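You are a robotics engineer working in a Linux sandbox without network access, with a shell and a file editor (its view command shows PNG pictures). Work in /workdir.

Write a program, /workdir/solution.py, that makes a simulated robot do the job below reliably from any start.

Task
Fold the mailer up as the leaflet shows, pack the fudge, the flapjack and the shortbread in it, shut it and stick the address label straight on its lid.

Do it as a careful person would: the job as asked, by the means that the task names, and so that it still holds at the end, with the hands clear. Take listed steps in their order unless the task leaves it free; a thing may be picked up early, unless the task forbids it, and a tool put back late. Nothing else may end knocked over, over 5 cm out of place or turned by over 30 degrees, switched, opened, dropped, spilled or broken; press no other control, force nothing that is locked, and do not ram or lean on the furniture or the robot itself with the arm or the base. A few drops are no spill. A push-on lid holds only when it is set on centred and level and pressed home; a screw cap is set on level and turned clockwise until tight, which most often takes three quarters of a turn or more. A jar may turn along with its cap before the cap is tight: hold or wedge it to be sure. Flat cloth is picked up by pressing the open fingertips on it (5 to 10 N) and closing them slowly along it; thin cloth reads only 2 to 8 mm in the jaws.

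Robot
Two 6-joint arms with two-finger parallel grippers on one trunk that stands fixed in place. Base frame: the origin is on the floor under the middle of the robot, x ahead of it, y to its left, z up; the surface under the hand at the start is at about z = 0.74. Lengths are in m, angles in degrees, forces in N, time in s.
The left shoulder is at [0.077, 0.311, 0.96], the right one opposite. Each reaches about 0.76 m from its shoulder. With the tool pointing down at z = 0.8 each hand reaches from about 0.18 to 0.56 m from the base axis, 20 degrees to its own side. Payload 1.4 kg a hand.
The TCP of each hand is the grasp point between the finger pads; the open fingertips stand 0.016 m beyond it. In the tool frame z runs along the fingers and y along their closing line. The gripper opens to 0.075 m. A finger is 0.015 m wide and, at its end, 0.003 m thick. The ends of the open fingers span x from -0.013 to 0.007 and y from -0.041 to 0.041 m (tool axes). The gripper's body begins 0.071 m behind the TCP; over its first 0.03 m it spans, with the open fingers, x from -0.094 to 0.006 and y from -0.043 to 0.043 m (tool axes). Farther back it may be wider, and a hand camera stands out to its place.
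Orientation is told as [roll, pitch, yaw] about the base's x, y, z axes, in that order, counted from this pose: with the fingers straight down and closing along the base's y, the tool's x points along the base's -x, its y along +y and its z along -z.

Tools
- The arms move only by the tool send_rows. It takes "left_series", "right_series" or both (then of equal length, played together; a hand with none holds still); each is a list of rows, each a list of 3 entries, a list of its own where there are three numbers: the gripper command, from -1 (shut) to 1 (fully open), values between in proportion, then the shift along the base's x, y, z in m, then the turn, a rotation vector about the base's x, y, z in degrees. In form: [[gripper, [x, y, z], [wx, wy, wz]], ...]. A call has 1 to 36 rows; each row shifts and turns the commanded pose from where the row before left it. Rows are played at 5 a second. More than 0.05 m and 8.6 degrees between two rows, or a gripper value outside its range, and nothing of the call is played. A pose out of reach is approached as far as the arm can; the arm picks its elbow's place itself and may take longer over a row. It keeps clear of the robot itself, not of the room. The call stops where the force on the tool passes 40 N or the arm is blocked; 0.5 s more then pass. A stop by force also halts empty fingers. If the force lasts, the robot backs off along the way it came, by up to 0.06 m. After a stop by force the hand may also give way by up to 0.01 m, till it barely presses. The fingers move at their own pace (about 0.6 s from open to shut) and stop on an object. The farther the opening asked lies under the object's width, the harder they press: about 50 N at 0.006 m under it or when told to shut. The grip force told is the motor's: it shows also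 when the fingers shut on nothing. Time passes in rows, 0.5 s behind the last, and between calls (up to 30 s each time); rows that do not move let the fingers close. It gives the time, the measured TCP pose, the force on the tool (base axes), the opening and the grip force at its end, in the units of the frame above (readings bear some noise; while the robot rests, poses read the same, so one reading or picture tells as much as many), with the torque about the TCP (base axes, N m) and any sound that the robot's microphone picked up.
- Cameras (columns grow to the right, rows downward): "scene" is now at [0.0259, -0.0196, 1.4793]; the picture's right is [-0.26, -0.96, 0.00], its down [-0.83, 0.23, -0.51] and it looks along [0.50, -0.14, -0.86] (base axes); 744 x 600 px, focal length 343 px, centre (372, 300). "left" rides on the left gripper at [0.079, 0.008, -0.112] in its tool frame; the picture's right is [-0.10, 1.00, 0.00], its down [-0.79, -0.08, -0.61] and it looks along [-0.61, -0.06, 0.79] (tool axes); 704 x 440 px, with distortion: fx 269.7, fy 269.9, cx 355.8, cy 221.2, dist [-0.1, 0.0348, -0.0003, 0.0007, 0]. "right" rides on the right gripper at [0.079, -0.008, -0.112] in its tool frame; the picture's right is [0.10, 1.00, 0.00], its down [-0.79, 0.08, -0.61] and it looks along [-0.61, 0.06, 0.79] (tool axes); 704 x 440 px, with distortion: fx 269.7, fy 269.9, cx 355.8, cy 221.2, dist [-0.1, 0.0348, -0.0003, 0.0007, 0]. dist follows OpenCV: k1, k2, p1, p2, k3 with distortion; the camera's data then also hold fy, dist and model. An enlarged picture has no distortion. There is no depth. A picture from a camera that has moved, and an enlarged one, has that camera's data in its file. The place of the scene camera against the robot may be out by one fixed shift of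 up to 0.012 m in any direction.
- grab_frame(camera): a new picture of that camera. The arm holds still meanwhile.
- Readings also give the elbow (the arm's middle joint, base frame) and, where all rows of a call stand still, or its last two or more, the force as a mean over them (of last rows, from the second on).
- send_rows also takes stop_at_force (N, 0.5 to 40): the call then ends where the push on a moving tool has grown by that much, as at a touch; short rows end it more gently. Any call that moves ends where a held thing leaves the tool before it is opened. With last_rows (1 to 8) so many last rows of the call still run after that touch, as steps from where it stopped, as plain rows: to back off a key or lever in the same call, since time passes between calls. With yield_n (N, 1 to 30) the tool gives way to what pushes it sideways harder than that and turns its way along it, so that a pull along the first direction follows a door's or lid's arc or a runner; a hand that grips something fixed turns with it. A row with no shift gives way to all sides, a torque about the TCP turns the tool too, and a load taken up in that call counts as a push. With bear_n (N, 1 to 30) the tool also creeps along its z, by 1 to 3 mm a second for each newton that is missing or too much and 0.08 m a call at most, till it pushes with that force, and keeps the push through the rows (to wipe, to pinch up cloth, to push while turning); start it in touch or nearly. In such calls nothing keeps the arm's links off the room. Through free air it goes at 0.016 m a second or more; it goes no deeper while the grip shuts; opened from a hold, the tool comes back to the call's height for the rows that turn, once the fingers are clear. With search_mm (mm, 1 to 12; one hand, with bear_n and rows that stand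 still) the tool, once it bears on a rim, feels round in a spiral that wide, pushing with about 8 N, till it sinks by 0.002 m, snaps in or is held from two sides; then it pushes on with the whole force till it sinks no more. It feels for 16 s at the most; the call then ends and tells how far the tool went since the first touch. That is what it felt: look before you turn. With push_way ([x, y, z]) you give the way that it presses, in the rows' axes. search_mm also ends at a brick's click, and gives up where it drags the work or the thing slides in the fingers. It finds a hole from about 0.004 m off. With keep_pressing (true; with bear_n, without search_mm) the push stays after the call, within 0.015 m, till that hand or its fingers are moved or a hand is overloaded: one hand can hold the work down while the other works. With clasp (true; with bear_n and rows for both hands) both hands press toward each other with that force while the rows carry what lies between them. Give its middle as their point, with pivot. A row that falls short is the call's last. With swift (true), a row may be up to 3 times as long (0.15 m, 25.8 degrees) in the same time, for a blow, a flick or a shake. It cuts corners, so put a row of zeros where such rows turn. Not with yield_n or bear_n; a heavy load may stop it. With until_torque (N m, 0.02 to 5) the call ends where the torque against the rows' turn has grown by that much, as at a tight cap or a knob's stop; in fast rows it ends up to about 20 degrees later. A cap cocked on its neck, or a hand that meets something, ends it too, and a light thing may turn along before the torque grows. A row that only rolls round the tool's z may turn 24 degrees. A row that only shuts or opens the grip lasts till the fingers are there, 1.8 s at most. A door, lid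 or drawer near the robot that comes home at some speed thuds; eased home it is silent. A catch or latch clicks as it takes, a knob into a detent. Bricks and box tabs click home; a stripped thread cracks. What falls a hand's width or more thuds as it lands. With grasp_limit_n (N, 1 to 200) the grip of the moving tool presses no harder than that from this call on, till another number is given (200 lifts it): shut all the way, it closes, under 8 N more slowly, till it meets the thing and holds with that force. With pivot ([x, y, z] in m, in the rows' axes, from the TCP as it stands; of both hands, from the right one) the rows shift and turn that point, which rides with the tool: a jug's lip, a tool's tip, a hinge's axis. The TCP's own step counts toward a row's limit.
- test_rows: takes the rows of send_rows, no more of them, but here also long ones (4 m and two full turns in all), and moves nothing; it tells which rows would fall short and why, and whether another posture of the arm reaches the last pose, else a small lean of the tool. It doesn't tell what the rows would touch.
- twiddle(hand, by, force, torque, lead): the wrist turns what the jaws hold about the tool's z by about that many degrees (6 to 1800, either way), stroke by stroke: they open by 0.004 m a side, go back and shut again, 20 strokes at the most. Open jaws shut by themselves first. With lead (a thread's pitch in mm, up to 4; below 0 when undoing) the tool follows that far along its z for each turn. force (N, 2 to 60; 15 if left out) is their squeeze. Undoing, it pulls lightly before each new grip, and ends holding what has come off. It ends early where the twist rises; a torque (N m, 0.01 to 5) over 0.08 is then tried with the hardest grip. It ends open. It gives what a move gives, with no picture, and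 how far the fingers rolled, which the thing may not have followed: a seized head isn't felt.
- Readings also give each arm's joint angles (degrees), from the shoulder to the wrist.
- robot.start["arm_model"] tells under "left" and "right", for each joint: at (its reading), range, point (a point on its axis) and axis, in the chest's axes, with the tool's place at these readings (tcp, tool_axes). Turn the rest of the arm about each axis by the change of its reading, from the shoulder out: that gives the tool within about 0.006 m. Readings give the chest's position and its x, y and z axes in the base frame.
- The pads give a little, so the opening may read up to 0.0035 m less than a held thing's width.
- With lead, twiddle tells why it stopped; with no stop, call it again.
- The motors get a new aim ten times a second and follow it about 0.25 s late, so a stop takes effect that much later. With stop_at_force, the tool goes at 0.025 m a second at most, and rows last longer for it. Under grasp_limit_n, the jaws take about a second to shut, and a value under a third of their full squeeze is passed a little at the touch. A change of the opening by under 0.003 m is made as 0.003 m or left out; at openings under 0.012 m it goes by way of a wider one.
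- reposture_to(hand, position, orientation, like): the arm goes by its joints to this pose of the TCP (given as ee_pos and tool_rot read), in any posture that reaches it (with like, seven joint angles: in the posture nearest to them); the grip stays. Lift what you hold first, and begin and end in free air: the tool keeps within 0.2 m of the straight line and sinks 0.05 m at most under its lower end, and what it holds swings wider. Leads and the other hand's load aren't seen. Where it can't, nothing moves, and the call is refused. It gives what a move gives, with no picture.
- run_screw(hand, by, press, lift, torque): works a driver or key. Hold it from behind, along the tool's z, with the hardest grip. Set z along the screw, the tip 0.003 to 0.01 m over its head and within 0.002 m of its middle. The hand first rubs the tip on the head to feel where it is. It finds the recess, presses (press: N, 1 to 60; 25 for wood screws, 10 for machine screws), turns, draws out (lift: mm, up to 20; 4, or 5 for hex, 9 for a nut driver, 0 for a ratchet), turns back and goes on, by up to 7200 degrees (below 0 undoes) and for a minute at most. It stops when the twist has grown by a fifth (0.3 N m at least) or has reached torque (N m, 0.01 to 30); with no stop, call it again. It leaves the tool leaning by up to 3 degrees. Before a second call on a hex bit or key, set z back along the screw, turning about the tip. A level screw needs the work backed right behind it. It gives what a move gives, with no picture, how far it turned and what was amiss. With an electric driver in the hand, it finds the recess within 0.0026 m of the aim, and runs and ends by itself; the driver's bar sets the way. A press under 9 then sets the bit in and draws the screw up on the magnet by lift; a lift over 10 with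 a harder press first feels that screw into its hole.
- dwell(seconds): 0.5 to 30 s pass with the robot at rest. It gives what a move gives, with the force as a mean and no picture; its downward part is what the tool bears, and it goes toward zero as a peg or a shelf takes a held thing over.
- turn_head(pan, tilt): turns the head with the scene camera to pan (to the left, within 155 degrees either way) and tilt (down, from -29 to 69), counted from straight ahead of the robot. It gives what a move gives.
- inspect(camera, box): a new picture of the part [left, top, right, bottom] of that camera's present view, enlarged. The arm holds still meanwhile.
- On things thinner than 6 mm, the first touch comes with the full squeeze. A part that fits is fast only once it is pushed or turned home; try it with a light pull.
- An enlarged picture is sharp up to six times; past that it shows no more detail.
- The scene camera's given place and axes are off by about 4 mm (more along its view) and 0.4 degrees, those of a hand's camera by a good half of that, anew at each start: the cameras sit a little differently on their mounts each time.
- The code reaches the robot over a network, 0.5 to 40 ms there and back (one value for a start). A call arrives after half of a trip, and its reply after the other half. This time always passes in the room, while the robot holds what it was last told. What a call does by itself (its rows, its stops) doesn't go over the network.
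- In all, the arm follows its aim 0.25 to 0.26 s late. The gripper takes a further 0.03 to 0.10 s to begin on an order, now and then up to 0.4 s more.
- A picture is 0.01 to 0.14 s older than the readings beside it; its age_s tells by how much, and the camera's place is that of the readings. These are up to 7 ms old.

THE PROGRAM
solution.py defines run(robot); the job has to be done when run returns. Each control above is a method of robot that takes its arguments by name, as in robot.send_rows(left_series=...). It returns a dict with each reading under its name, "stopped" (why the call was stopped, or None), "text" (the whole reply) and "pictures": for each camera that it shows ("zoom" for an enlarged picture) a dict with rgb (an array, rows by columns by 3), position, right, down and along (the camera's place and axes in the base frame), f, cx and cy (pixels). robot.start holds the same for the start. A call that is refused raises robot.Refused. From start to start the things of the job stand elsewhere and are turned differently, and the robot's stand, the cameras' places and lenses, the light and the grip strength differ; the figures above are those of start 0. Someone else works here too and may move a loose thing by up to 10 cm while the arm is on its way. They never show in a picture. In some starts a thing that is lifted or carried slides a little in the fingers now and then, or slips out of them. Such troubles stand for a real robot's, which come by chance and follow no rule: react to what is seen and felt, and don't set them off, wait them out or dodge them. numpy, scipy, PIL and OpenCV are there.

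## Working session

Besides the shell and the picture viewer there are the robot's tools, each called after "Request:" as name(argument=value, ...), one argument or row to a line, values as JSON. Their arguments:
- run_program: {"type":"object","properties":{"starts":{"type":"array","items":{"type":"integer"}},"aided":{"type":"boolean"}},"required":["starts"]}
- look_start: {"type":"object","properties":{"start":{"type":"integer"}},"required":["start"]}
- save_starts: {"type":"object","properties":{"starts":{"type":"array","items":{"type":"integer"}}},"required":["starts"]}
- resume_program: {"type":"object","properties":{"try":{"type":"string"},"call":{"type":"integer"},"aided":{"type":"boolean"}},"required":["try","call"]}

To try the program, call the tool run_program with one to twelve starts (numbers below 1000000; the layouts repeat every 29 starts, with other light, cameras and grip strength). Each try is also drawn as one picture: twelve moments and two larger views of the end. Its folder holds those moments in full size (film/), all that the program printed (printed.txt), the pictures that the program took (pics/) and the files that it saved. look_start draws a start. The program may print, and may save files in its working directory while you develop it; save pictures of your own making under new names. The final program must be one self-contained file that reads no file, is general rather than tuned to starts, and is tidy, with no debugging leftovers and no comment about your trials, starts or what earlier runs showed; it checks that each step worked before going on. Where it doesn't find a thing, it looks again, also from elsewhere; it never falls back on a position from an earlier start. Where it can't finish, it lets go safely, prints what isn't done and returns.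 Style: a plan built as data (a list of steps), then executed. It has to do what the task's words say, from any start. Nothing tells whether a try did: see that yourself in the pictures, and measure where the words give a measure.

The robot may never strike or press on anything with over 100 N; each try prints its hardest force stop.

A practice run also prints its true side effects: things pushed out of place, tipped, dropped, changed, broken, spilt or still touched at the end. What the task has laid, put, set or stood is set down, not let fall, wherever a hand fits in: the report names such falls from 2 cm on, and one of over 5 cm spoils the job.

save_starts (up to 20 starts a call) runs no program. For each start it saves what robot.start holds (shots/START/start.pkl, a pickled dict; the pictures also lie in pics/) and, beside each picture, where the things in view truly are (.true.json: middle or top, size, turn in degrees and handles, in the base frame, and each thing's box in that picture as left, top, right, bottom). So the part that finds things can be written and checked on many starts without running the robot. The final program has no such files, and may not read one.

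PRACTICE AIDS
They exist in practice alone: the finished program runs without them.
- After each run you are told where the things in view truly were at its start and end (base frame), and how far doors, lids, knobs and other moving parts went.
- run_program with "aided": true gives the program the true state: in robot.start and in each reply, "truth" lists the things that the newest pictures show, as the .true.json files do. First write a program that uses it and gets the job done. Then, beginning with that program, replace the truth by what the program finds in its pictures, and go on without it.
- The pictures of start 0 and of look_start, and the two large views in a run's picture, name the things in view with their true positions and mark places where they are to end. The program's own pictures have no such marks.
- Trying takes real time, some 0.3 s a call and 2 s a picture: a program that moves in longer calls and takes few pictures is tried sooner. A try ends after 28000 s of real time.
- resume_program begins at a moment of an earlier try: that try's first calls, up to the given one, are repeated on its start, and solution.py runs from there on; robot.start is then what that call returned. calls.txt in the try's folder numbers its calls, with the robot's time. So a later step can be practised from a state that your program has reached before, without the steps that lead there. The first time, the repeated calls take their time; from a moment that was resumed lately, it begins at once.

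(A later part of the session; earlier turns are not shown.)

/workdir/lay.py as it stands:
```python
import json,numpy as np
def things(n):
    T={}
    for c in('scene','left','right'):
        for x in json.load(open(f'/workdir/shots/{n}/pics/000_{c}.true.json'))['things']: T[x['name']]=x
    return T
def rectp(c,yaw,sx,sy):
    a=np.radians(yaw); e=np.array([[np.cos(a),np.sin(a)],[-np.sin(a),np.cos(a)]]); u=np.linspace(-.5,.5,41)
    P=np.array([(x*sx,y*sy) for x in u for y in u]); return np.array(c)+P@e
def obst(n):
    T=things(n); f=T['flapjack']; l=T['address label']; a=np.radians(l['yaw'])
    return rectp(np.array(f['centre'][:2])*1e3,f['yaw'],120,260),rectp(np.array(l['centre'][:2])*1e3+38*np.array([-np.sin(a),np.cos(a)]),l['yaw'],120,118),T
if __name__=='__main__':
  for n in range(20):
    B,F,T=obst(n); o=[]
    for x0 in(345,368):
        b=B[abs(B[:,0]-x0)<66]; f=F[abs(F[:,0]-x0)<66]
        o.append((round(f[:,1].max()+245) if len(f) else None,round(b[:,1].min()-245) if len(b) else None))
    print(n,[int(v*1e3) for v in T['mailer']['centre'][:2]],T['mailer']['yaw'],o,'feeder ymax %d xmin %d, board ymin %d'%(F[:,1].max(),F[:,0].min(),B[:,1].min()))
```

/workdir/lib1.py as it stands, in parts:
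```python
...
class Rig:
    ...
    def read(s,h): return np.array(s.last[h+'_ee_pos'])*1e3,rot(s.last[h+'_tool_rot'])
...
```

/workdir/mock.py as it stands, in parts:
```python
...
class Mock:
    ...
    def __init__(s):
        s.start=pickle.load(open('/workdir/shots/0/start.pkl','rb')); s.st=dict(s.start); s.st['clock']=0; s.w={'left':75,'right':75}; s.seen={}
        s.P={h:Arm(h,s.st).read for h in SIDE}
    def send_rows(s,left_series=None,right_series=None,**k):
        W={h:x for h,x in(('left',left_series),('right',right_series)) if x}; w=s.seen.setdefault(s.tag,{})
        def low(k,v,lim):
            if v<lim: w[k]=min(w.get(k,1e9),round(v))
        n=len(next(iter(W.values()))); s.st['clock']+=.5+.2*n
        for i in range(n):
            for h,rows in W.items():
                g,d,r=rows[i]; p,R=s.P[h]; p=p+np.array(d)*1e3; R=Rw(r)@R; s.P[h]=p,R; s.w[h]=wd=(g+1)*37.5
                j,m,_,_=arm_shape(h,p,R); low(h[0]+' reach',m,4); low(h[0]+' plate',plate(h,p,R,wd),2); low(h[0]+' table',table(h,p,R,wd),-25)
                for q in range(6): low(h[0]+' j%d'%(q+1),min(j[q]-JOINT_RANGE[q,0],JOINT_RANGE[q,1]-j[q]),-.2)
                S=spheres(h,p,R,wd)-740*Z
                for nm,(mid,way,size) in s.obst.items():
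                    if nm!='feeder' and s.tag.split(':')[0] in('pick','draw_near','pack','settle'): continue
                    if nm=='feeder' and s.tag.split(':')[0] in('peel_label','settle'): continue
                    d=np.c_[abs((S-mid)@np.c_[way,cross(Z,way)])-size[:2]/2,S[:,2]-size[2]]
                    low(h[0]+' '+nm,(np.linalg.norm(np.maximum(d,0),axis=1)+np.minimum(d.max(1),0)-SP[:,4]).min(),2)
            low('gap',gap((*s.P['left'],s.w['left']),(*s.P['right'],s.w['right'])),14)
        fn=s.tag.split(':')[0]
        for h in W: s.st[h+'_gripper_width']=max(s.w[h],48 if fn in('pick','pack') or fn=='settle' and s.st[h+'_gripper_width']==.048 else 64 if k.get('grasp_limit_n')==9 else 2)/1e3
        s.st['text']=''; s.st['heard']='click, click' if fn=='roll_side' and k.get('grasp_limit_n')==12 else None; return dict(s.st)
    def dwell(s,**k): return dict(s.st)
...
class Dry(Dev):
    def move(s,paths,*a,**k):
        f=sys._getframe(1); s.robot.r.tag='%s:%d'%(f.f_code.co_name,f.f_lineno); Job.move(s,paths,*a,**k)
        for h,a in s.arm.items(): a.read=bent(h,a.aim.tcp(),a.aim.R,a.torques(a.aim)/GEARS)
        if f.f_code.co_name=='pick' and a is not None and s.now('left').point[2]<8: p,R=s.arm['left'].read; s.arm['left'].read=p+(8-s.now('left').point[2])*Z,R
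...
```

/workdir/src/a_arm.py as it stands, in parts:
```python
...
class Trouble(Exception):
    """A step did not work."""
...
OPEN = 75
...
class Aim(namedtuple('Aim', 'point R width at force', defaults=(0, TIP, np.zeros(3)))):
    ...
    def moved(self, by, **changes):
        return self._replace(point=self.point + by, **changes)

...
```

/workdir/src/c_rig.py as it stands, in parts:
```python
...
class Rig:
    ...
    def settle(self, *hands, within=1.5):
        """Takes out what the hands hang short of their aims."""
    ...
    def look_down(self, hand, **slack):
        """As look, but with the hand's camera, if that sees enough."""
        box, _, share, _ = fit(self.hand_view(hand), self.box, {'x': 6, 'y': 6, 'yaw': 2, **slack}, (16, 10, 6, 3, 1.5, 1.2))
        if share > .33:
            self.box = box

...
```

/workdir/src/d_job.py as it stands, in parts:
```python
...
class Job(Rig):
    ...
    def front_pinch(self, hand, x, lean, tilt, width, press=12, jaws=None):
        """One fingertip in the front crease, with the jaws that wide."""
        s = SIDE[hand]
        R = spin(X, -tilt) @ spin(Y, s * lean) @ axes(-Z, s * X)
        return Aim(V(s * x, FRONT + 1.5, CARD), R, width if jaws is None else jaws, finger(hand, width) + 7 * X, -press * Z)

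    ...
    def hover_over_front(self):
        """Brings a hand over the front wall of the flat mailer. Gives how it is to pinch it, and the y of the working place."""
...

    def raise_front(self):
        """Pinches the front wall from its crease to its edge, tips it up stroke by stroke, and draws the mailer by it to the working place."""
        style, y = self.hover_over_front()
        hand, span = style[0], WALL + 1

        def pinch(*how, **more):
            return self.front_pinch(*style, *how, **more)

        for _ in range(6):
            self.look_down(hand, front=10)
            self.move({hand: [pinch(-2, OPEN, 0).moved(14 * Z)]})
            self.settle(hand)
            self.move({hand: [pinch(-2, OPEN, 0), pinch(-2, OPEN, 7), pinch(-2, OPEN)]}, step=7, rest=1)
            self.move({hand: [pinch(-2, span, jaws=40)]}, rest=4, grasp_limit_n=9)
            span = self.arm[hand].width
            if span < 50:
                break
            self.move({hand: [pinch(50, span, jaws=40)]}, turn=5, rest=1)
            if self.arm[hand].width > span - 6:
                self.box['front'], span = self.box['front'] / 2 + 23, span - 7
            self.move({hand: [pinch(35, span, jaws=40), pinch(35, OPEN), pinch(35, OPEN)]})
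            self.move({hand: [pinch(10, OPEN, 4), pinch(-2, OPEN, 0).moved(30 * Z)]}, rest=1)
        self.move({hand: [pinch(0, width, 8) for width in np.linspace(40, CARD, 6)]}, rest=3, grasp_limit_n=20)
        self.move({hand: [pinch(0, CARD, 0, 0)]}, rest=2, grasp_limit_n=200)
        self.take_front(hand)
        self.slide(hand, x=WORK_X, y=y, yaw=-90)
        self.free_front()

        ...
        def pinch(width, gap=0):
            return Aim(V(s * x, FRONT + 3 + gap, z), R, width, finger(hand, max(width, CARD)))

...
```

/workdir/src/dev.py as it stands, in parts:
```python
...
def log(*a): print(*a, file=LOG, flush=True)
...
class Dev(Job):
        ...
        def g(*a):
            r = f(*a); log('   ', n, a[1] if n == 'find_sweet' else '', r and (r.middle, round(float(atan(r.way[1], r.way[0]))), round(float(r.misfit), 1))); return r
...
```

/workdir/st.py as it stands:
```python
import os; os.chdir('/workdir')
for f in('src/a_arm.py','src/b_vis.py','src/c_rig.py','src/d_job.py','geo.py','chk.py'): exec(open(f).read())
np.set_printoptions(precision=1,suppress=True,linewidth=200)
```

```bash
cd /workdir && python3 - <<'E'
s=open('src/d_job.py').read()
s=s.replace('''pinch(-2, OPEN, 0).moved(30 * Z)]}, rest=1)
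        self.move({hand: [pinch(0, width, 8)''','''pinch(-2, OPEN, 0).moved(30 * Z)]}, rest=1)
        else:
            raise Trouble('the front wall does not come up')
        self.move({hand: [pinch(0, width, 8)''')
open('src/d_job.py','w').write(s)
s=open('mock.py').read()
s=s.replace("else 64 if k.get('grasp_limit_n')==9 else 2)","else (64,60,45)[s.k9%3] if k.get('grasp_limit_n')==9 else 2)").replace("        s.st['text']=''","        s.k9+=k.get('grasp_limit_n')==9; s.st['text']=''").replace("s.seen={}\n","s.seen={}; s.k9=0\n")
open('mock.py','w').write(s)
E
./mk && python3 mock.py 1 8 | cut -c1-400
```

```text
1 457s ('right', 40, 25) 32; room 32/-6/-6; 01 y4; room -6/-6/11; room 11/-6/-6; room -6/-6/7; 04 y-24; 06 y28; 08 y12
8 466s ('right', 70, 25) -7; DRAG; ('right', 70, 25) 5; 01 y-48; 04 y-48; 06 y32; 08 y32
```

Request:
run_program(
  starts=[0,1,7,8],
  aided=true,
)

```text
start 0: the program ran to its end; ended at 113 s after 90 calls; force stops 0; side effects: none; picture: runs/063_start0/film.png
truly, at the start (base frame, m): mailer middle [0.452, -0.091, 0.741], turned -61.0 degrees; fudge middle [0.386, 0.269, 0.756], turned -99.0 degrees; mailer inside top [0.456, -0.089, 0.743], turned -61.0 degrees; flapjack middle [0.472, 0.259, 0.756], turned -96.0 degrees; shortbread middle [0.559, 0.25, 0.756], turned -93.0 degrees; address label middle [0.478, -0.478, 0.815], turned -63.0 degrees; orange t-shirt middle [0.421, 0.461, 0.751], its own corners (two of the hem, then the upper outer ends) [[0.54, 0.485, 0.753], [0.538, 0.42, 0.749], [0.452, 0.391, 0.749], [0.453, 0.534, 0.751]], the middle of its top edge [0.546, 0.464, 0.748], 27% lying open; label feeder middle [0.511, -0.46, 0.777], turned -63.0 degrees; mailer right front ear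 middle [0.43, -0.244, 0.741], turned to -0.0 degrees (shut 90.0, open 0.0); home bakes board middle [0.472, 0.259, 0.744], turned -96.0 degrees; mailer front wall middle [0.369, -0.138, 0.741], turned to 0.0 degrees (shut 90.0, open 0.0); mailer right inner wall middle [0.554, -0.272, 0.741], turned to 0.0 degrees (shut 90.0, open 0.0); mailer right wall top middle [0.536, -0.24, 0.741], turned to 0.0 degrees (shut 90.0, open 0.0); mailer right outer wall middle [0.517, -0.207, 0.741], turned to 0.0 degrees (shut 90.0, open 0.0); mailer left inner wall middle [0.35, 0.091, 0.741], turned to 0.0 degrees (shut 90.0, open 0.0)
truly, at the end (base frame, m): mailer middle [0.44, -0.097, 0.742], turned -60.0 degrees; fudge middle [0.386, 0.269, 0.756], turned -99.0 degrees; mailer inside top [0.444, -0.095, 0.743], turned -60.0 degrees; flapjack middle [0.472, 0.259, 0.756], turned -96.0 degrees; shortbread middle [0.559, 0.25, 0.756], turned -93.0 degrees; address label middle [0.478, -0.478, 0.815], turned -63.0 degrees; orange t-shirt middle [0.421, 0.461, 0.751], its own corners (two of the hem, then the upper outer ends) [[0.54, 0.485, 0.753], [0.538, 0.42, 0.749], [0.452, 0.391, 0.749], [0.453, 0.534, 0.751]], the middle of its top edge [0.546, 0.464, 0.748], 27% lying open; mailer right front ear middle [0.421, -0.251, 0.742], turned to 0.1 degrees (shut 90.0, open 0.0); home bakes board middle [0.472, 0.259, 0.744], turned -96.0 degrees; label feeder middle [0.511, -0.46, 0.777], turned -63.0 degrees; mailer front wall middle [0.358, -0.146, 0.742], turned to 0.0 degrees (shut 90.0, open 0.0); mailer right outer wall middle [0.508, -0.212, 0.742], turned to 0.0 degrees (shut 90.0, open 0.0); mailer right wall top middle [0.527, -0.245, 0.742], turned to -0.0 degrees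 (shut 90.0, open 0.0); mailer left inner wall middle [0.335, 0.082, 0.742], turned to -0.0 degrees (shut 90.0, open 0.0); mailer right inner wall middle [0.546, -0.277, 0.742], turned to -0.0 degrees (shut 90.0, open 0.0); mailer left wall top middle [0.354, 0.05, 0.742], turned to -0.0 degrees (shut 90.0, open 0.0)
truly, parts that move: mailer right front ear turns from 90 (shut) to 0 (open) degrees: -0 at the start, -0 to 0.1 on the way, 0.1 at the end; mailer front wall turns from 90 (shut) to 0 (open) degrees: 0 at the start, 0 to 0.3 on the way, 0 at the end; mailer right inner wall turns from 90 (shut) to 0 (open) degrees: 0 at the start, 0 to 0 on the way, -0 at the end; mailer right wall top turns from 90 (shut) to 0 (open) degrees: 0 at the start, 0 to 0 on the way, -0 at the end; mailer right outer wall turns from 90 (shut) to 0 (open) degrees: 0 at the start, 0 to 0.1 on the way, 0 at the end; mailer left inner wall turns from 90 (shut) to 0 (open) degrees: 0 at the start, 0 to 0 on the way, -0 at the end; mailer left wall top turns from 90 (shut) to 0 (open) degrees: 0 at the start, 0 to 0 on the way, -0 at the end; mailer left outer wall turns from 90 (shut) to 0 (open) degrees: 0 at the start, 0 to 0 on the way, 0 at the end
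Trying to raise the front wall: the front wall does not come up.

start 1: the program ran to its end; ended at 116 s after 95 calls; force stops 0; side effects: none; picture: runs/063_start1/film.png
truly, at the start (base frame, m): mailer middle [0.474, 0.014, 0.741], turned -123.0 degrees; fudge middle [0.406, 0.292, 0.756], turned -75.0 degrees; mailer inside top [0.477, 0.012, 0.743], turned -123.0 degrees; flapjack middle [0.488, 0.319, 0.756], turned -72.0 degrees; shortbread middle [0.571, 0.347, 0.756], turned -69.0 degrees; address label middle [0.451, -0.29, 0.815], turned -111.0 degrees; mailer right front ear middle [0.327, -0.036, 0.741], turned to -0.0 degrees (shut 90.0, open 0.0); orange t-shirt middle [0.421, 0.561, 0.751], its own corners (two of the hem, then the upper outer ends) [[0.54, 0.585, 0.753], [0.538, 0.52, 0.749], [0.452, 0.491, 0.749], [0.453, 0.634, 0.751]], the middle of its top edge [0.546, 0.564, 0.748], 27% lying open; mailer right wall top middle [0.38, -0.129, 0.741], turned to 0.0 degrees (shut 90.0, open 0.0); mailer right inner wall middle [0.36, -0.16, 0.741], turned to 0.0 degrees (shut 90.0, open 0.0); mailer right outer wall middle [0.401, -0.097, 0.741], turned to 0.0 degrees (shut 90.0, open 0.0); mailer front wall middle [0.394, 0.067, 0.741], turned to 0.0 degrees (shut 90.0, open 0.0); mailer right back ear middle [0.486, -0.14, 0.741], turned to 0.0 degrees (shut 90.0, open 0.0); mailer back wall middle [0.554, -0.039, 0.741], turned to -0.0 degrees (shut 90.0, open 0.0); mailer left front ear middle [0.462, 0.168, 0.741], turned to -0.0 degrees (shut 90.0, open 0.0); home bakes board middle [0.488, 0.319, 0.744], turned -72.0 degrees
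truly, at the end (base frame, m): mailer middle [0.457, 0.023, 0.742], turned -124.0 degrees; fudge middle [0.406, 0.292, 0.756], turned -75.0 degrees; mailer inside top [0.461, 0.021, 0.743], turned -124.0 degrees; flapjack middle [0.488, 0.319, 0.756], turned -72.0 degrees; shortbread middle [0.571, 0.347, 0.756], turned -69.0 degrees; address label middle [0.451, -0.29, 0.815], turned -111.0 degrees; label feeder middle [0.486, -0.304, 0.777], turned -111.0 degrees; home bakes board middle [0.488, 0.319, 0.744], turned -72.0 degrees; mailer left front ear middle [0.457, 0.171, 0.767], turned to 0.0 degrees (shut 90.0, open 0.0); mailer right inner wall middle [0.341, -0.15, 0.742], turned to -0.0 degrees (shut 90.0, open 0.0); orange t-shirt middle [0.421, 0.561, 0.751], its own corners (two of the hem, then the upper outer ends) [[0.54, 0.585, 0.753], [0.538, 0.52, 0.749], [0.452, 0.491, 0.749], [0.453, 0.634, 0.751]], the middle of its top edge [0.546, 0.564, 0.748], 27% lying open; mailer right wall top middle [0.362, -0.119, 0.742], turned to -0.1 degrees (shut 90.0, open 0.0); mailer front wall middle [0.388, 0.069, 0.768], turned to 51.1 degrees (shut 90.0, open 0.0); mailer right outer wall middle [0.383, -0.087, 0.742], turned to 0.4 degrees (shut 90.0, open 0.0); mailer right back ear middle [0.468, -0.132, 0.742], turned to 0.2 degrees (shut 90.0, open 0.0); mailer right front ear middle [0.321, -0.033, 0.767], turned to 0.0 degrees (shut 90.0, open 0.0)
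truly, parts that move: mailer right front ear turns from 90 (shut) to 0 (open) degrees: -0 at the start, -0 to -0 on the way, 0 at the end; mailer right wall top turns from 90 (shut) to 0 (open) degrees: 0 at the start, -0.1 to 0 on the way, -0.1 at the end; mailer right inner wall turns from 90 (shut) to 0 (open) degrees: 0 at the start, 0 to 0 on the way, -0 at the end; mailer right outer wall turns from 90 (shut) to 0 (open) degrees: 0 at the start, 0 to 0.7 on the way, 0.4 at the end; mailer front wall turns from 90 (shut) to 0 (open) degrees: 0 at the start, 0 to 100.8 on the way, 51.1 at the end; mailer right back ear turns from 90 (shut) to 0 (open) degrees: 0 at the start, 0 to 0.2 on the way, 0.2 at the end; mailer back wall turns from 90 (shut) to 0 (open) degrees: -0 at the start, -0.1 to -0 on the way, -0 at the end; mailer left front ear turns from 90 (shut) to 0 (open) degrees: -0 at the start, -0 to -0 on the way, 0 at the end
Trying to raise the front wall: the front wall does not come up.

start 7: the program ran to its end; ended at 118 s after 94 calls; force stops 0; side effects: none; picture: runs/063_start7/film.png
truly, at the start (base frame, m): mailer middle [0.361, -0.134, 0.741], turned -96.0 degrees; fudge middle [0.312, 0.199, 0.756], turned -107.0 degrees; mailer inside top [0.365, -0.134, 0.743], turned -96.0 degrees; flapjack middle [0.396, 0.178, 0.756], turned -104.0 degrees; shortbread middle [0.481, 0.157, 0.756], turned -101.0 degrees; address label middle [0.389, -0.547, 0.815], turned -72.0 degrees; mailer left front ear middle [0.28, -0.002, 0.741], turned to -0.0 degrees (shut 90.0, open 0.0); mailer right outer wall middle [0.347, -0.266, 0.741], turned to 0.0 degrees (shut 90.0, open 0.0); mailer front wall middle [0.266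, -0.124, 0.741], turned to 0.0 degrees (shut 90.0, open 0.0); mailer right front ear middle [0.254, -0.246, 0.741], turned to -0.0 degrees (shut 90.0, open 0.0); mailer left wall top middle [0.379, 0.036, 0.741], turned to 0.0 degrees (shut 90.0, open 0.0); mailer right wall top middle [0.343, -0.304, 0.741], turned to 0.0 degrees (shut 90.0, open 0.0); mailer left outer wall middle [0.375, -0.002, 0.741], turned to 0.0 degrees (shut 90.0, open 0.0); mailer left inner wall middle [0.383, 0.073, 0.741], turned to 0.0 degrees (shut 90.0, open 0.0); mailer back wall middle [0.457, -0.144, 0.741], turned to -0.0 degrees (shut 90.0, open 0.0); mailer right back ear middle [0.442, -0.266, 0.741], turned to 0.0 degrees (shut 90.0, open 0.0)
truly, at the end (base frame, m): mailer middle [0.347, -0.127, 0.742], turned -95.0 degrees; fudge middle [0.312, 0.199, 0.756], turned -107.0 degrees; mailer inside top [0.351, -0.128, 0.743], turned -95.0 degrees; flapjack middle [0.396, 0.178, 0.756], turned -104.0 degrees; shortbread middle [0.481, 0.157, 0.756], turned -101.0 degrees; address label middle [0.389, -0.547, 0.815], turned -72.0 degrees; mailer right inner wall middle [0.329, -0.335, 0.742], turned to -0.0 degrees (shut 90.0, open 0.0); orange t-shirt middle [0.32, 0.411, 0.751], its own corners (two of the hem, then the upper outer ends) [[0.44, 0.435, 0.753], [0.438, 0.37, 0.749], [0.352, 0.341, 0.749], [0.353, 0.484, 0.751]], the middle of its top edge [0.446, 0.414, 0.748], 27% lying open; mailer right wall top middle [0.332, -0.298, 0.742], turned to -0.0 degrees (shut 90.0, open 0.0); mailer right outer wall middle [0.336, -0.26, 0.742], turned to 0.1 degrees (shut 90.0, open 0.0); mailer right front ear middle [0.242, -0.241, 0.742], turned to 0.2 degrees (shut 90.0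, open 0.0); mailer right back ear middle [0.431, -0.258, 0.742], turned to 0.0 degrees (shut 90.0, open 0.0); label feeder middle [0.425, -0.536, 0.777], turned -72.0 degrees; home bakes board middle [0.396, 0.178, 0.744], turned -104.0 degrees; mailer front wall middle [0.252, -0.119, 0.742], turned to 0.1 degrees (shut 90.0, open 0.0); mailer right lid wing middle [0.527, -0.257, 0.742], turned to 0.1 degrees (shut 90.0, open 0.0)
truly, parts that move: mailer left front ear turns from 90 (shut) to 0 (open) degrees: -0 at the start, -0 to 0.1 on the way, 0.1 at the end; mailer right outer wall turns from 90 (shut) to 0 (open) degrees: 0 at the start, 0 to 0.1 on the way, 0.1 at the end; mailer front wall turns from 90 (shut) to 0 (open) degrees: 0 at the start, 0 to 0.8 on the way, 0.1 at the end; mailer right front ear turns from 90 (shut) to 0 (open) degrees: -0 at the start, -0 to 0.2 on the way, 0.2 at the end; mailer left wall top turns from 90 (shut) to 0 (open) degrees: 0 at the start, 0 to 0 on the way, -0 at the end; mailer right wall top turns from 90 (shut) to 0 (open) degrees: 0 at the start, 0 to 0 on the way, -0 at the end; mailer left outer wall turns from 90 (shut) to 0 (open) degrees: 0 at the start, 0 to 0 on the way, 0 at the end; mailer left inner wall turns from 90 (shut) to 0 (open) degrees: 0 at the start, 0 to 0 on the way, -0 at the end
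Trying to raise the front wall: the front wall does not come up.

start 8: the program ran to its end; ended at 101 s after 85 calls; force stops 0; side effects: bakes box is still touched; picture: runs/063_start8/film.png
truly, at the start (base frame, m): mailer middle [0.342, -0.012, 0.741], turned -87.0 degrees; fudge middle [0.237, 0.314, 0.756], turned -86.0 degrees; mailer inside top [0.346, -0.012, 0.743], turned -87.0 degrees; flapjack middle [0.323, 0.325, 0.756], turned -83.0 degrees; shortbread middle [0.409, 0.336, 0.756], turned -80.0 degrees; address label middle [0.349, -0.407, 0.815], turned -64.0 degrees; mailer right outer wall middle [0.35, -0.145, 0.741], turned to 0.0 degrees (shut 90.0, open 0.0); mailer right front ear middle [0.255, -0.14, 0.741], turned to -0.0 degrees (shut 90.0, open 0.0); mailer front wall middle [0.247, -0.018, 0.741], turned to 0.0 degrees (shut 90.0, open 0.0); mailer right wall top middle [0.353, -0.183, 0.741], turned to 0.0 degrees (shut 90.0, open 0.0); mailer left inner wall middle [0.33, 0.195, 0.741], turned to 0.0 degrees (shut 90.0, open 0.0); mailer left wall top middle [0.332, 0.158, 0.741], turned to 0.0 degrees (shut 90.0, open 0.0); mailer right back ear middle [0.444, -0.129, 0.741], turned to 0.0 degrees (shut 90.0, open 0.0); mailer left outer wall middle [0.335, 0.12, 0.741], turned to 0.0 degrees (shut 90.0, open 0.0); mailer right inner wall middle [0.355, -0.22, 0.741], turned to 0.0 degrees (shut 90.0, open 0.0); mailer back wall middle [0.438, -0.007, 0.741], turned to -0.0 degrees (shut 90.0, open 0.0)
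truly, at the end (base frame, m): mailer middle [0.336, -0.038, 0.742], turned -85.0 degrees; fudge middle [0.237, 0.314, 0.756], turned -86.0 degrees; mailer inside top [0.34, -0.038, 0.743], turned -85.0 degrees; flapjack middle [0.323, 0.325, 0.756], turned -83.0 degrees; shortbread middle [0.409, 0.336, 0.756], turned -80.0 degrees; mailer right front ear middle [0.252, -0.168, 0.745], turned to 0.0 degrees (shut 90.0, open 0.0); mailer front wall middle [0.241, -0.046, 0.746], turned to 6.8 degrees (shut 90.0, open 0.0); mailer right outer wall middle [0.347, -0.17, 0.742], turned to 0.0 degrees (shut 90.0, open 0.0); mailer right wall top middle [0.351, -0.208, 0.742], turned to -0.0 degrees (shut 90.0, open 0.0); mailer right inner wall middle [0.354, -0.245, 0.742], turned to -0.0 degrees (shut 90.0, open 0.0); mailer right back ear middle [0.441, -0.152, 0.742], turned to 0.0 degrees (shut 90.0, open 0.0); mailer left front ear middle [0.231, 0.076, 0.746], turned to 0.2 degrees (shut 90.0, open 0.0); mailer back wall middle [0.432, -0.029, 0.742], turned to -0.0 degrees (shut 90.0, open 0.0); home bakes board middle [0.323, 0.325, 0.744], turned -83.0 degrees; mailer left outer wall middle [0.324, 0.095, 0.742], turned to 0.0 degrees (shut 90.0, open 0.0); orange t-shirt middle [0.32, 0.511, 0.751], its own corners (two of the hem, then the upper outer ends) [[0.44, 0.535, 0.753], [0.438, 0.47, 0.749], [0.352, 0.441, 0.749], [0.353, 0.584, 0.751]], the middle of its top edge [0.445, 0.514, 0.748], 27% lying open
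truly, parts that move: mailer right outer wall turns from 90 (shut) to 0 (open) degrees: 0 at the start, 0 to 0.1 on the way, 0 at the end; mailer right front ear turns from 90 (shut) to 0 (open) degrees: -0 at the start, -0 to -0 on the way, 0 at the end; mailer front wall turns from 90 (shut) to 0 (open) degrees: 0 at the start, 0 to 6.8 on the way, 6.8 at the end; mailer right wall top turns from 90 (shut) to 0 (open) degrees: 0 at the start, 0 to 0 on the way, -0 at the end; mailer left inner wall turns from 90 (shut) to 0 (open) degrees: 0 at the start, 0 to 0 on the way, -0 at the end; mailer left wall top turns from 90 (shut) to 0 (open) degrees: 0 at the start, 0 to 0 on the way, -0 at the end; mailer right back ear turns from 90 (shut) to 0 (open) degrees: 0 at the start, 0 to 0 on the way, 0 at the end; mailer left outer wall turns from 90 (shut) to 0 (open) degrees: 0 at the start, 0 to 0.2 on the way, 0 at the end
Trying to raise the front wall: the arm was stopped: out of reach.
```

```bash
cd /workdir; for s in 0 7 1 8; do echo "=== $s"; sed -n '/saved 00/,$p' runs/063_start$s/log.txt | sed -E 's/LAB.*0\.816\]//; s/raise_front/rf/; s/\[ +/[/g; s/  +/ /g' | cut -c1-150 | head -$([ $s = 1 ] && echo 62 || echo 26); done; grep -A12 -B3 "out of reach" runs/063_start8/log.txt | cut -c1-400 | head -8
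```

```text
=== 0
== saved 00 at call 29 28s M(452 -91 0|-61 t0) 
31 zoom M(452 -91 0|-61 t0) 
 fit (455.4 -88.2|-59.6) q0.70 
32 32s hover_over_front:862 l [1.8 0.4 5.2][-0.1 -0.3 -0. ] F[1 1 1] w75.0/0 M(452 -91 0|-61 t0) 
34 zoom M(452 -91 0|-61 t0) 
 fit (455.5 -88.1|-59.6) q0.71 
 fit (452.7 -92.5|-59.6) front=5 q0.52 
36 34s rf:879 l [1.3 1.9 3.7][-0.2 -0.2 -0.3] F[-8 -1 3] w75.0/0 M(452 -91 0|-61 t0) 
37 35s settle:648 l [-0.4 -1. -0.2][-0. 0.3 -0. ] F[-2 1 0] w75.0/0 M(452 -91 0|-61 t0) 
38 36s rf:881 l [2. -2.8 2.9][-1. -0.5 0.4] F[-1 1 15] w74.8/0 M(452 -91 0|-61 t0) 
39 38s rf:882 l [2.3 -4.1 2.6][-0.8 -0.5 0.2] F[-9 -1 15] w63.1/8 M(451 -92 1|-61 t0) 
40 41s rf:886 l [-0.5 1.3 -5.8][1.5 0.4 0. ] F[1 0 11] w39.9/0 M(450 -92 1|-61 t0) 
41 43s rf:889 l [0.6 -5.5 2.2][-1. 0.2 0.1] F[2 0 14] w74.1/0 M(450 -92 1|-61 t0) 
42 44s rf:890 l [-2.9 -0.2 -7. ][-0.2 1. 0.6] F[0 0 -2] w75.0/0 M(450 -92 1|-61 t0) 
 fit (450.9 -94.4|-59.5) front=5 q0.41 
44 45s rf:879 l [2.8 -0.9 3.6][-0.1 -0.4 0.2] F[-2 0 5] w75.0/0 M(450 -92 1|-61 t0)
45 46s settle:648 l [-0.8 -0.2 -0.8][0.1 0.1 0.2] F[-4 1 1] w75.0/0 M(450 -92 1|-61 t0)
46 48s rf:881 l [-0.2 -2.7 2.7][-1. -0.2 0.5] F[0 0 16] w75.0/0 M(450 -92 1|-61 t0)
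47 49s rf:882 l [-0.4 -4.8 2.7][-0.8 -0.2 0.3] F[-1 0 15] w66.1/6 M(449 -93 1|-60 t0)
48 52s rf:886 l [-2.5 2.9 -7.2][1.1 0.8 0.3] F[-2 -1 12] w39.8/0 M(449 -94 1|-60 t0)
49 54s rf:889 l [-1.1 -5.7 2.2][-1.7 0.4 -0.1] F[2 1 14] w74.0/0 M(449 -94 1|-60 t0)
50 56s rf:890 l [-5.4 -0.6 -11.7][-0. 1.4 0.3] F[-9 -1 -1] w74.6/0 M(449 -94 1|-60 t0)
 fit (448.8 -95.0|-59.2) front=4 q0.43 
52 57s rf:879 l [0.9 -0.3 1.2][0.1 -0.1 -0.3] F[-3 0 3] w74.6/0 M(449 -94 1|-60 t0)
53 58s settle:648 l [-0.5 0.1 -0. ][-0.1 -0. 0.1] F[-3 -1 -1] w74.6/0 M(449 -94 1|-60 t0)
54 59s rf:881 l [-0.6 -3.6 2.8][-0.9 0. -0. ] F[-4 1 16] w74.5/0 M(449 -93 1|-60 t0)
=== 7
== saved 00 at call 29 28s M(361 -134 0|-96 t0) 
31 zoom M(361 -134 0|-96 t0) 
 fit (362.2 -135.5|-96.5) q0.70 
32 33s hover_over_front:862 l [-3.1 1.5 2.5][0.3 -0.1 0.2] F[-1 0 1] w74.9/0 M(361 -134 0|-96 t0) 
34 zoom M(361 -134 0|-96 t0) 
 fit (362.2 -135.5|-96.5) q0.72 
 fit (362.6 -139.3|-96.3) front=6 q0.38 
36 35s rf:879 l [-1.4 1.7 1.4][0.3 -0.1 -0.2] F[-5 -4 3] w74.9/0 M(361 -134 0|-96 t0) 
37 36s settle:648 l [-1.3 0.4 0.9][0. -0.1 -0.1] F[-1 -1 1] w74.9/0 M(361 -134 0|-96 t0) 
38 37s settle:648 l [-1. -1.2 -2. ][-0.4 0.1 0.4] F[-6 -7 2] w74.9/0 M(361 -134 0|-96 t0) 
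39 38s settle:648 l [1.1 0.2 -0. ][0. 0. -0.1] F[1 2 -1] w74.9/0 M(361 -134 0|-96 t0) 
40 39s rf:881 l [1.5 0.3 2. ][0.1 -0.1 0.1] F[-1 0 14] w74.9/0 M(361 -134 1|-96 t0) 
41 41s rf:882 l [1.3 -0.2 1.5][0.1 -0.4 0.3] F[-3 -4 15] w67.6/8 M(360 -134 1|-96 t0) 
42 44s rf:886 l [-3.9 2.2 -9.9][1.2 1.4 -1.4] F[-4 -11 11] w38.7/0 M(358 -133 1|-96 t0) 
43 46s rf:889 l [-1.9 -5.7 -0.7][-1.7 1.1 -0.2] F[2 2 12] w74.1/0 M(358 -133 1|-96 t0) 
44 47s rf:890 l [2.3 1.5 -0.7][-0.7 0.2 0.1] F[2 1 -1] w74.9/0 M(358 -133 1|-96 t0) 
 fit (360.0 -138.6|-96.0) front=6 q0.33 
46 48s rf:879 l [2.3 1.6 4.5][0.1 -0.2 -0.2] F[-3 0 4] w74.9/0 M(358 -133 1|-96 t0) 
47 49s settle:648 l [1.6 0.2 0.2][0. -0.2 -0.2] F[0 2 2] w74.9/0 M(358 -133 1|-96 t0) 
48 50s settle:648 l [0.1 0.2 -0.2][-0.1 0. 0.1] F[-1 1 0] w74.9/0 M(358 -133 1|-96 t0) 
49 52s rf:881 l [0.5 -0.9 1.5][0. -0.4 0.1] F[-3 -1 18] w74.6/0 M(358 -133 1|-96 t0) 
50 53s rf:882 l [0.1 -1.2 1.6][-0.1 -0.2 0.4] F[-3 -3 17] w67.6/5 M(358 -133 1|-96 t0) 
51 56s rf:886 l [-2.1 -0.3 -8.6][1.1 0.8 -1.1] F[0 -1 11] w41.1/0 M(356 -131 1|-96 t0) 
52 58s rf:889 l [-1.1 -7.4 -0.3][-2. 0.9 0.2] F[2 2 12] w74.4/0 M(356 -131 1|-96 t0) 
53 60s rf:890 l [-3.3 -3.6 -6.7][-0.7 0.7 0.3] F[1 0 0] w74.9/0 M(356 -131 1|-96 t0) 
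 fit (356.2 -135.4|-95.9) front=6 q0.31 
=== 1
== saved 00 at call 29 27s M(474 14 0|-123 t0) 
31 zoom M(474 14 0|-123 t0) 
 fit (468.2 19.4|-122.3) q0.69 
32 32s hover_over_front:862 r [-0.9 0.7 4. ][-0.1 0.5 -0. ] F[-3 0 2] w75.0/0 M(474 14 0|-123 t0) 
34 zoom M(474 14 0|-123 t0) 
 fit (468.4 19.3|-122.4) q0.69 
 fit (468.4 22.1|-122.3) front=4 q0.54 
36 33s rf:879 r [-1.6 1.1 3. ][-0.1 0.4 0.1] F[0 0 3] w75.0/0 M(474 14 0|-123 t0) 
37 34s settle:648 r [0.1 0.5 0.6][-0. -0. 0.1] F[-4 2 -2] w75.0/0 M(474 14 0|-123 t0) 
38 36s rf:881 r [-0.6 -0.9 1.8][-0.7 0.1 0. ] F[0 1 15] w74.8/0 M(474 14 0|-123 t0) 
39 37s rf:882 r [-0.6 -1.8 1.7][-0.6 0.3 -0.1] F[4 -2 15] w68.3/6 M(473 15 1|-123 t0) 
40 40s rf:886 r [1.8 5.4 -9.3][2.2 -0.5 0.4] F[1 -2 10] w38.9/0 M(472 15 1|-123 t0) 
41 42s rf:889 r [0.9 -3.2 0.4][-0.9 -0. -0. ] F[-1 1 13] w74.2/0 M(472 15 1|-123 t0) 
42 43s rf:890 r [3.2 0.1 -5.4][-0.3 -0.8 -0.3] F[1 -1 -1] w75.0/0 M(472 15 1|-123 t0) 
 fit (466.8 23.1|-122.3) front=6 q0.46 
44 44s rf:879 r [-1.6 0.2 2.3][-0.1 0.2 -0.1] F[1 0 2] w75.0/0 M(472 15 1|-123 t0) 
45 45s settle:648 r [0.1 0.2 -0.8][-0.2 -0.1 -0. ] F[0 0 1] w75.0/0 M(472 15 1|-123 t0) 
46 47s rf:881 r [0.4 -1.3 1.8][-0.5 0. 0. ] F[2 2 14] w74.8/0 M(472 15 1|-123 t0) 
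47 48s rf:882 r [0.7 -2.7 1.3][-0.7 0. -0.1] F[2 -1 15] w67.9/6 M(470 16 1|-123 t0) 
48 51s rf:886 r [2. 3.1 -7.7][1.3 -0.9 0.3] F[-4 4 10] w41.4/0 M(470 16 1|-123 t0) 
49 53s rf:889 r [1.5 -5.4 1. ][-1.5 -0.2 0.1] F[-1 0 14] w74.3/0 M(470 16 1|-123 t0) 
50 55s rf:890 r [5.3 0.1 -6.8][-0.3 -1.1 -0.2] F[0 1 -1] w75.0/0 M(470 16 1|-123 t0) 
 fit (465.1 23.7|-122.4) front=6 q0.45 
52 56s rf:879 r [0.7 1.5 1.5][-0.1 0.1 0.1] F[0 -1 2] w75.0/0 M(470 16 1|-123 t0) 
53 56s settle:648 r [2. -0.2 -0.9][-0.1 -0.2 0.2] F[0 0 0] w75.0/0 M(470 16 1|-123 t0) 
54 57s settle:648 r [2.6 -1.1 -3.1][-0.2 -0.4 0.2] F[3 0 1] w75.0/0 M(470 16 1|-123 t0) 
55 58s settle:648 r [-0.3 -0.5 -0.8][0.4 -0.1 -0.1] F[0 1 2] w75.0/0 M(470 16 1|-123 t0) 
56 60s rf:881 r [-1.1 -1.2 1.6][-0.6 0.1 -0.6] F[0 1 14] w74.8/0 M(470 16 1|-123 t0) 
57 61s rf:882 r [-1. -3.2 1.7][-0.5 0.1 -0.6] F[0 0 15] w68.2/6 M(469 17 1|-124 t0) 
58 64s rf:886 r [0.4 -0.7 0.7][1.5 -0.6 0.9] F[2 -2 14] w65.1/7 M(469 16 0|-123 t0) front=50
59 66s rf:889 r [-0.8 -4. 1. ][-1.1 -0.5 0. ] F[-1 1 13] w74.3/0 M(469 16 1|-123 t0) front=20
60 68s rf:890 r [-0.7 1. -5. ][0. -0.1 -0.5] F[-1 1 -2] w75.0/0 M(469 16 1|-123 t0) front=18
 fit (463.1 25.3|-122.6) front=24 q0.37 
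62 69s rf:879 r [-3.2 1.9 2.6][0.4 0.5 -0.2] F[10 -1 2] w75.0/0 M(469 16 1|-123 t0) front=18
63 70s settle:648 r [-0. -0.2 -1.6][0.2 -0.2 -0. ] F[0 1 0] w75.0/0 M(469 16 1|-123 t0) front=18
64 70s settle:648 r [-0. -0. -1.6][0.2 -0.2 -0. ] F[0 0 0] w75.0/0 M(469 16 1|-123 t0) front=18
65 71s settle:648 r [1.2 -0.1 -2. ][0. -0.5 -0. ] F[1 1 -1] w75.0/0 M(469 16 1|-123 t0) front=18
66 73s rf:881 r [-0.7 -2.1 2.3][-0.4 -0. 0.1] F[1 2 14] w74.8/0 M(469 16 1|-123 t0) front=18
67 74s rf:882 r [-0.3 -4.1 2.9][-0.2 0.1 -0. ] F[-1 -1 13] w61.0/14 M(467 18 1|-123 t0) front=18
68 77s rf:886 r [1. -0.7 3.1][1. -0.2 0.7] F[2 -1 13] w60.1/8 M(467 18 0|-123 t0) front=70
69 79s rf:889 r [0.2 -0.7 1.8][-1. 0.2 -0.1] F[-1 1 11] w74.3/0 M(467 18 1|-123 t0) front=33
70 81s rf:890 r [1.6 -1.2 -3.2][-0.6 -0.2 -0.3] F[0 0 -2] w75.0/0 M(467 18 1|-123 t0) front=33
 fit (461.2 26.3|-122.6) front=34 q0.41 
72 82s rf:879 r [-2.2 -2.2 3.3][-0.4 0.3 -0.1] F[0 0 2] w75.0/0 M(467 18 1|-123 t0) front=33
73 83s settle:648 r [1.4 -0.6 -0.7][-0.1 -0.3 -0.1] F[0 0 1] w75.0/0 M(467 18 1|-123 t0) front=33
74 84s settle:648 r [0.7 -0.1 -1.3][0. -0.1 0.2] F[1 -1 1] w75.0/0 M(467 18 1|-123 t0) front=33
75 84s settle:648 r [0.7 0.1 -1.3][0. -0.1 0.2] F[3 0 1] w75.0/0 M(467 18 1|-123 t0) front=33
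76 86s rf:881 r [-0.8 -0.4 1.8][-0.7 0.6 -0.1] F[-1 0 15] w74.9/0 M(466 18 1|-123 t0) front=32
77 88s rf:882 r [-1.1 -4.4 1.7][-0.3 0.7 0.1] F[-3 -3 17] w56.3/8 M(463 20 1|-124 t0) front=32
78 91s rf:886 r [-0.1 1.1 -0.1][1.2 -0. 0.6] F[0 -2 13] w48.3/5 M(463 20 0|-124 t0) front=91
79 93s rf:889 r [-1.9 -2.6 1.7][-1.3 0.9 0.3] F[-1 1 13] w74.3/0 M(463 20 1|-124 t0) front=45
80 94s rf:890 r [3.3 1.5 -6.9][-0.5 -0.7 -0.2] F[-1 -1 -2] w75.0/0 M(463 20 1|-124 t0) front=45
 fit (458.1 27.9|-122.8) front=46 q0.42 
82 95s rf:879 r [-0.9 2.1 1.4][0.2 0.5 0.1] F[-1 1 4] w75.0/0 M(463 20 1|-124 t0) front=45
83 96s settle:648 r [1.4 1.7 -1.9][-0.1 -0.1 -0.3] F[9 -1 2] w75.0/0 M(463 20 1|-124 t0) front=45
84 97s settle:648 r [0.9 -1. -0.9][0. -0.1 0. ] F[2 0 1] w75.0/0 M(463 20 1|-124 t0) front=45
85 98s settle:648 r [0.2 -0.5 -0.6][0. -0.1 0. ] F[0 0 0] w75.0/0 M(463 20 1|-124 t0) front=45
86 100s rf:881 r [-1.1 -1.9 2.1][-0.6 0.2 -0.2] F[1 1 14] w74.8/0 M(463 20 1|-124 t0) front=45
87 101s rf:882 r [-0.6 -5.4 1.4][-0.3 -0.1 0. ] F[7 -2 15] w57.1/4 M(459 23 1|-124 t0) front=44
88 104s rf:886 r [1. 1.7 -5.1][2.5 -0.9 1. ] F[0 -2 11] w39.6/0 M(457 23 0|-124 t0) front=101
89 106s rf:889 r [0.3 -4.7 1.7][-1.2 -0.2 0.6] F[-2 1 12] w74.3/0 M(457 23 1|-124 t0) front=51
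90 108s rf:890 r [2.3 -1.5 -4.8][-0.2 -0.7 -0. ] F[-5 2 -1] w75.0/0 M(457 23 1|-124 t0) front=51
=== 8
== saved 00 at call 29 28s M(342 -12 0|-87 t0) 
31 zoom M(342 -12 0|-87 t0) 
 fit (342.8 -10.1|-86.1) q0.69 
32 31s drag:847 r [-0.5 2.1 1.2][0.1 -0.3 -0.1] F[1 0 3] w75.0/0 M(342 -12 0|-87 t0) 
33 34s drag:848 r [-4.3 -0.2 0.3][-0. 0.7 0.2] F[-5 -3 12] w75.0/0 M(355 -29 0|-85 t0) 
34 36s drag:849 r [-1.7 -2.6 -1.8][-0.8 0.6 0.3] F[0 0 -2] w75.0/0 M(355 -29 1|-85 t0) 
37 zoom M(355 -29 1|-85 t0) 
 fit (355.8 -27.1|-84.3) q0.69 
38 42s hover_over_front:862 r [1.8 2.6 3.7][0.3 -0.2 -0.3] F[-1 1 -1] w74.8/0 M(355 -29 1|-85 t0) 
40 zoom M(355 -29 1|-85 t0)
 fit (355.7 -27.1|-84.3) q0.69 
 fit (353.9 -27.3|-84.0) q0.54 
42 44s rf:879 r [0.2 0.7 5.1][0.2 -0.1 -0.3] F[1 1 2] w74.8/0 M(355 -29 1|-85 t0)
43 44s settle:648 r [0.8 -2.6 -2.4][-0.5 -0.4 0. ] F[1 -1 3] w74.8/0 M(355 -29 1|-85 t0)
44 45s settle:648 r [-0.9 0.2 -0.3][0.2 0.2 0.2] F[0 0 0] w74.8/0 M(355 -29 1|-85 t0)
45 47s rf:881 r [1.4 2.9 1.3][0.1 0.6 -0.8] F[1 0 17] w74.5/0 M(355 -30 1|-85 t0)
46 48s rf:882 r [1. 0.3 0.9][-0.1 0.6 -0.7] F[1 -2 14] w68.9/8 M(354 -30 1|-85 t0)
47 52s rf:886 r [-1. 8.3 -7.1][2.2 1.4 -0.2] F[-2 0 11] w38.9/0 M(352 -31 1|-85 t0)
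48 53s rf:889 r [-2.3 -0.9 1.5][-1. 1.6 -0.5] F[1 1 12] w74.2/0 M(352 -31 1|-85 t0)
49 55s rf:890 r [-2.4 1.6 -1.8][-0.2 0.8 0.4] F[0 2 -4] w75.0/0 M(352 -31 1|-85 t0)
 fit (350.8 -27.2|-84.6) q0.49 
51 56s rf:879 r [-2.2 1.8 1. ][0.4 0.7 0.4] F[1 -2 5] w75.0/0 M(352 -31 1|-85 t0)
52 57s settle:648 r [0. 0.9 -0.5][0.1 0.1 -0.1] F[0 2 2] w75.0/0 M(352 -31 1|-85 t0)
53 58s rf:881 r [1.3 1.3 1.1][-0.1 0.1 -0.6] F[3 0 18] w75.0/0 M(352 -32 1|-85 t0)
54 60s rf:882 r [1.6 -2.4 0.6][-0.3 0.7 -0.5] F[1 -10 19] w64.1/16 M(351 -32 1|-85 t0)
55 64s rf:886 r [3.6 -0.8 -6.2][-0.1 -0.4 0.7] F[-1 0 8] w38.6/0 M(347 -33 1|-85 t0) front=2
77 93s raise_front:879 r [-3.   3.   4.5][0.6 0.7 0.5] F[1 0 4] w75.0/0 M(337 -37 1|-85 t0) front=7
78 94s settle:648 r [-0.7  1.8  1.2][ 0.2  0.1 -0. ] F[0 0 0] w75.0/0 M(337 -37 1|-85 t0) front=7
79 95s settle:648 r [ 0.3 -0.4 -1. ][ 0.   0.1 -0.1] F[0 0 2] w75.0/0 M(337 -37 1|-85 t0) front=7
80 96s raise_front:881 r [0. 0. 0.][0. 0. 0.] F[ 2  1 15] w75.0/0 right hand out of reach, approached as far as the arm can: row 4 (row 4: the arm would meet the robot's body; short by 0.011 m and 3.0 degrees) M(337 -37 1|-85 t0) front=7
!! step 1 raise the front wall [('raise_front', 881), ('move', 1465), ('move', 623)] Trouble('the arm was stopped: out of reach')
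81 98s withdraw:693 r [-0.  -0.1  0. ][ 0.  0. -0.] F[ 2  1 16] w75.0/0 M(337 -37 1|-85 t0) front=7
82 98s withdraw:693 r [0. 0. 0.][0. 0. 0.] F[-3  2  7] w75.0/0 right hand out of reach, approached as far as the arm can: row 1 (row 1: the arm would meet the robot's body; short by 0.015 m and 0.0 degrees) M(337 -37 1|-85 t0) front=7
83 99s withdraw:693 r [0. 0. 0.][0. 0. 0.] F[-3  3  4] w75.0/0 right hand out of reach, approached as far as the arm can: row 1 (row 1: the arm would meet the robot's body; short by 0.019 m and 0.0 degrees) M(337 -37 1|-85 t0) front=7
```

```bash
cd /workdir && grep -n -A32 "def raise_front" src_v1/d_job.py | cut -c1-200; grep -l "raise_front" runs/0[0-5]*/log.txt | tr '\n' ' '
```

```text
35:    def raise_front(self, hand='right'):
36-        """Pinches the front wall from its crease to its edge and tips it up, stroke by stroke."""
37-        s = SIDE[hand]
38-        upright = axes(-Z, s * X)
39-
40-        def pinch(tilt, width, press=12, jaws=None):
41-            return Aim(V(s * 50, FRONT + 2.3, CARD), spin(X, -tilt) @ upright, width if jaws is None else jaws, finger(hand, width), -press * Z)
42-
43-        self.move({hand: [pinch(-2, OPEN, 0).moved(70 * Z), pinch(-2, OPEN, 0).moved(14 * Z)]})
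44-        self.settle(hand)
45-        self.move({hand: [pinch(-2, OPEN, 0), pinch(-2, OPEN, 7), pinch(-2, OPEN)]}, step=7, rest=1)
46-        angle = 0
47-        for _ in range(2):
48-            self.move({hand: [pinch(-2, WALL * cos(angle) + 1, jaws=0)]}, rest=4, grasp_limit_n=9)
49-            self.peek(hand)
50-            span = self.arm[hand].width
51-            self.arm[hand].aim = self.arm[hand].aim._replace(width=0)
52-            self.move({hand: [pinch(50, span, jaws=0)]}, turn=5, rest=1)
53-            self.peek(hand)
54-            self.move({hand: [pinch(35, span, jaws=0), pinch(35, OPEN), pinch(35, OPEN), pinch(-2, OPEN)]})
55-            self.peek(hand)
56-            angle += 29
57-        self.move({hand: [pinch(0, w) for w in np.linspace(OPEN, CARD, 10)]}, rest=3, grasp_limit_n=25)
58-        self.peek(hand)
59-        self.move({hand: [pinch(0, CARD, 3, 0), pinch(20, CARD, 3, 0)]}, turn=5, rest=1)
60-        self.peek(hand)
61-        self.move({hand: [pinch(0, CARD, 3, 0), pinch(0, CARD, 0, 30), pinch(0, CARD, 0, 30), pinch(0, CARD, 0, 30).moved(100 * Z)]})
62-        self.park(hand)
63-        self.box['front'] = 88.
64-        self.look(front=20, fearL=5, fearR=5)
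65-
66-    def grip_front(self, hand, x=70, z=10, lean=32):
67-        """Sets one fingertip in the front crease and closes the other on the wall, which stands it upright."""
runs/022_start11/log.txt runs/023_start11/log.txt 
```

```bash
cd /workdir && cat > e.py <<'E'
TRIES=1
def main(g):
    style, y = g.hover_over_front(); hand = style[0]; log(style)
    def pinch(*how, **more): return g.front_pinch(*style, *how, **more)
    for t0, lim, press in ((-5,9,12),(-5,15,18),(-2,15,18),(-8,12,16),(-5,22,24),(-5,6,16)):
        log('--- variant', t0, lim, press)
        g.look_down(hand); 
        g.move({hand: [pinch(t0, OPEN, 0).moved(18 * Z)]})
        g.settle(hand)
        g.move({hand: [pinch(t0, OPEN, 0), pinch(t0, OPEN, 7), pinch(t0, OPEN, press)]}, step=7, rest=1)
        g.move({hand: [pinch(t0, 69, press, jaws=50)]}, rest=5, grasp_limit_n=lim)
        span = g.arm[hand].width
        for t in (0, 5, 13): g.move({hand: [pinch(t, span, press, jaws=50)]}, turn=2.5, rest=1)
        g.move({hand: [pinch(5, OPEN, 5), pinch(0, OPEN, 0), pinch(0, OPEN, 0).moved(25*Z)]})
        flat = pinch(0, 30, 0).moved(-28*Y)
        Job.move(g, {hand: [flat.moved(20*Z), flat, flat._replace(force=-10*Z)]}, rest=8)
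        Job.move(g, {hand: [flat, pinch(0, OPEN, 0).moved(55*Z)]}, rest=1)
E
./mk 063_start7 00
```

```text
resume 063_start7 29
```

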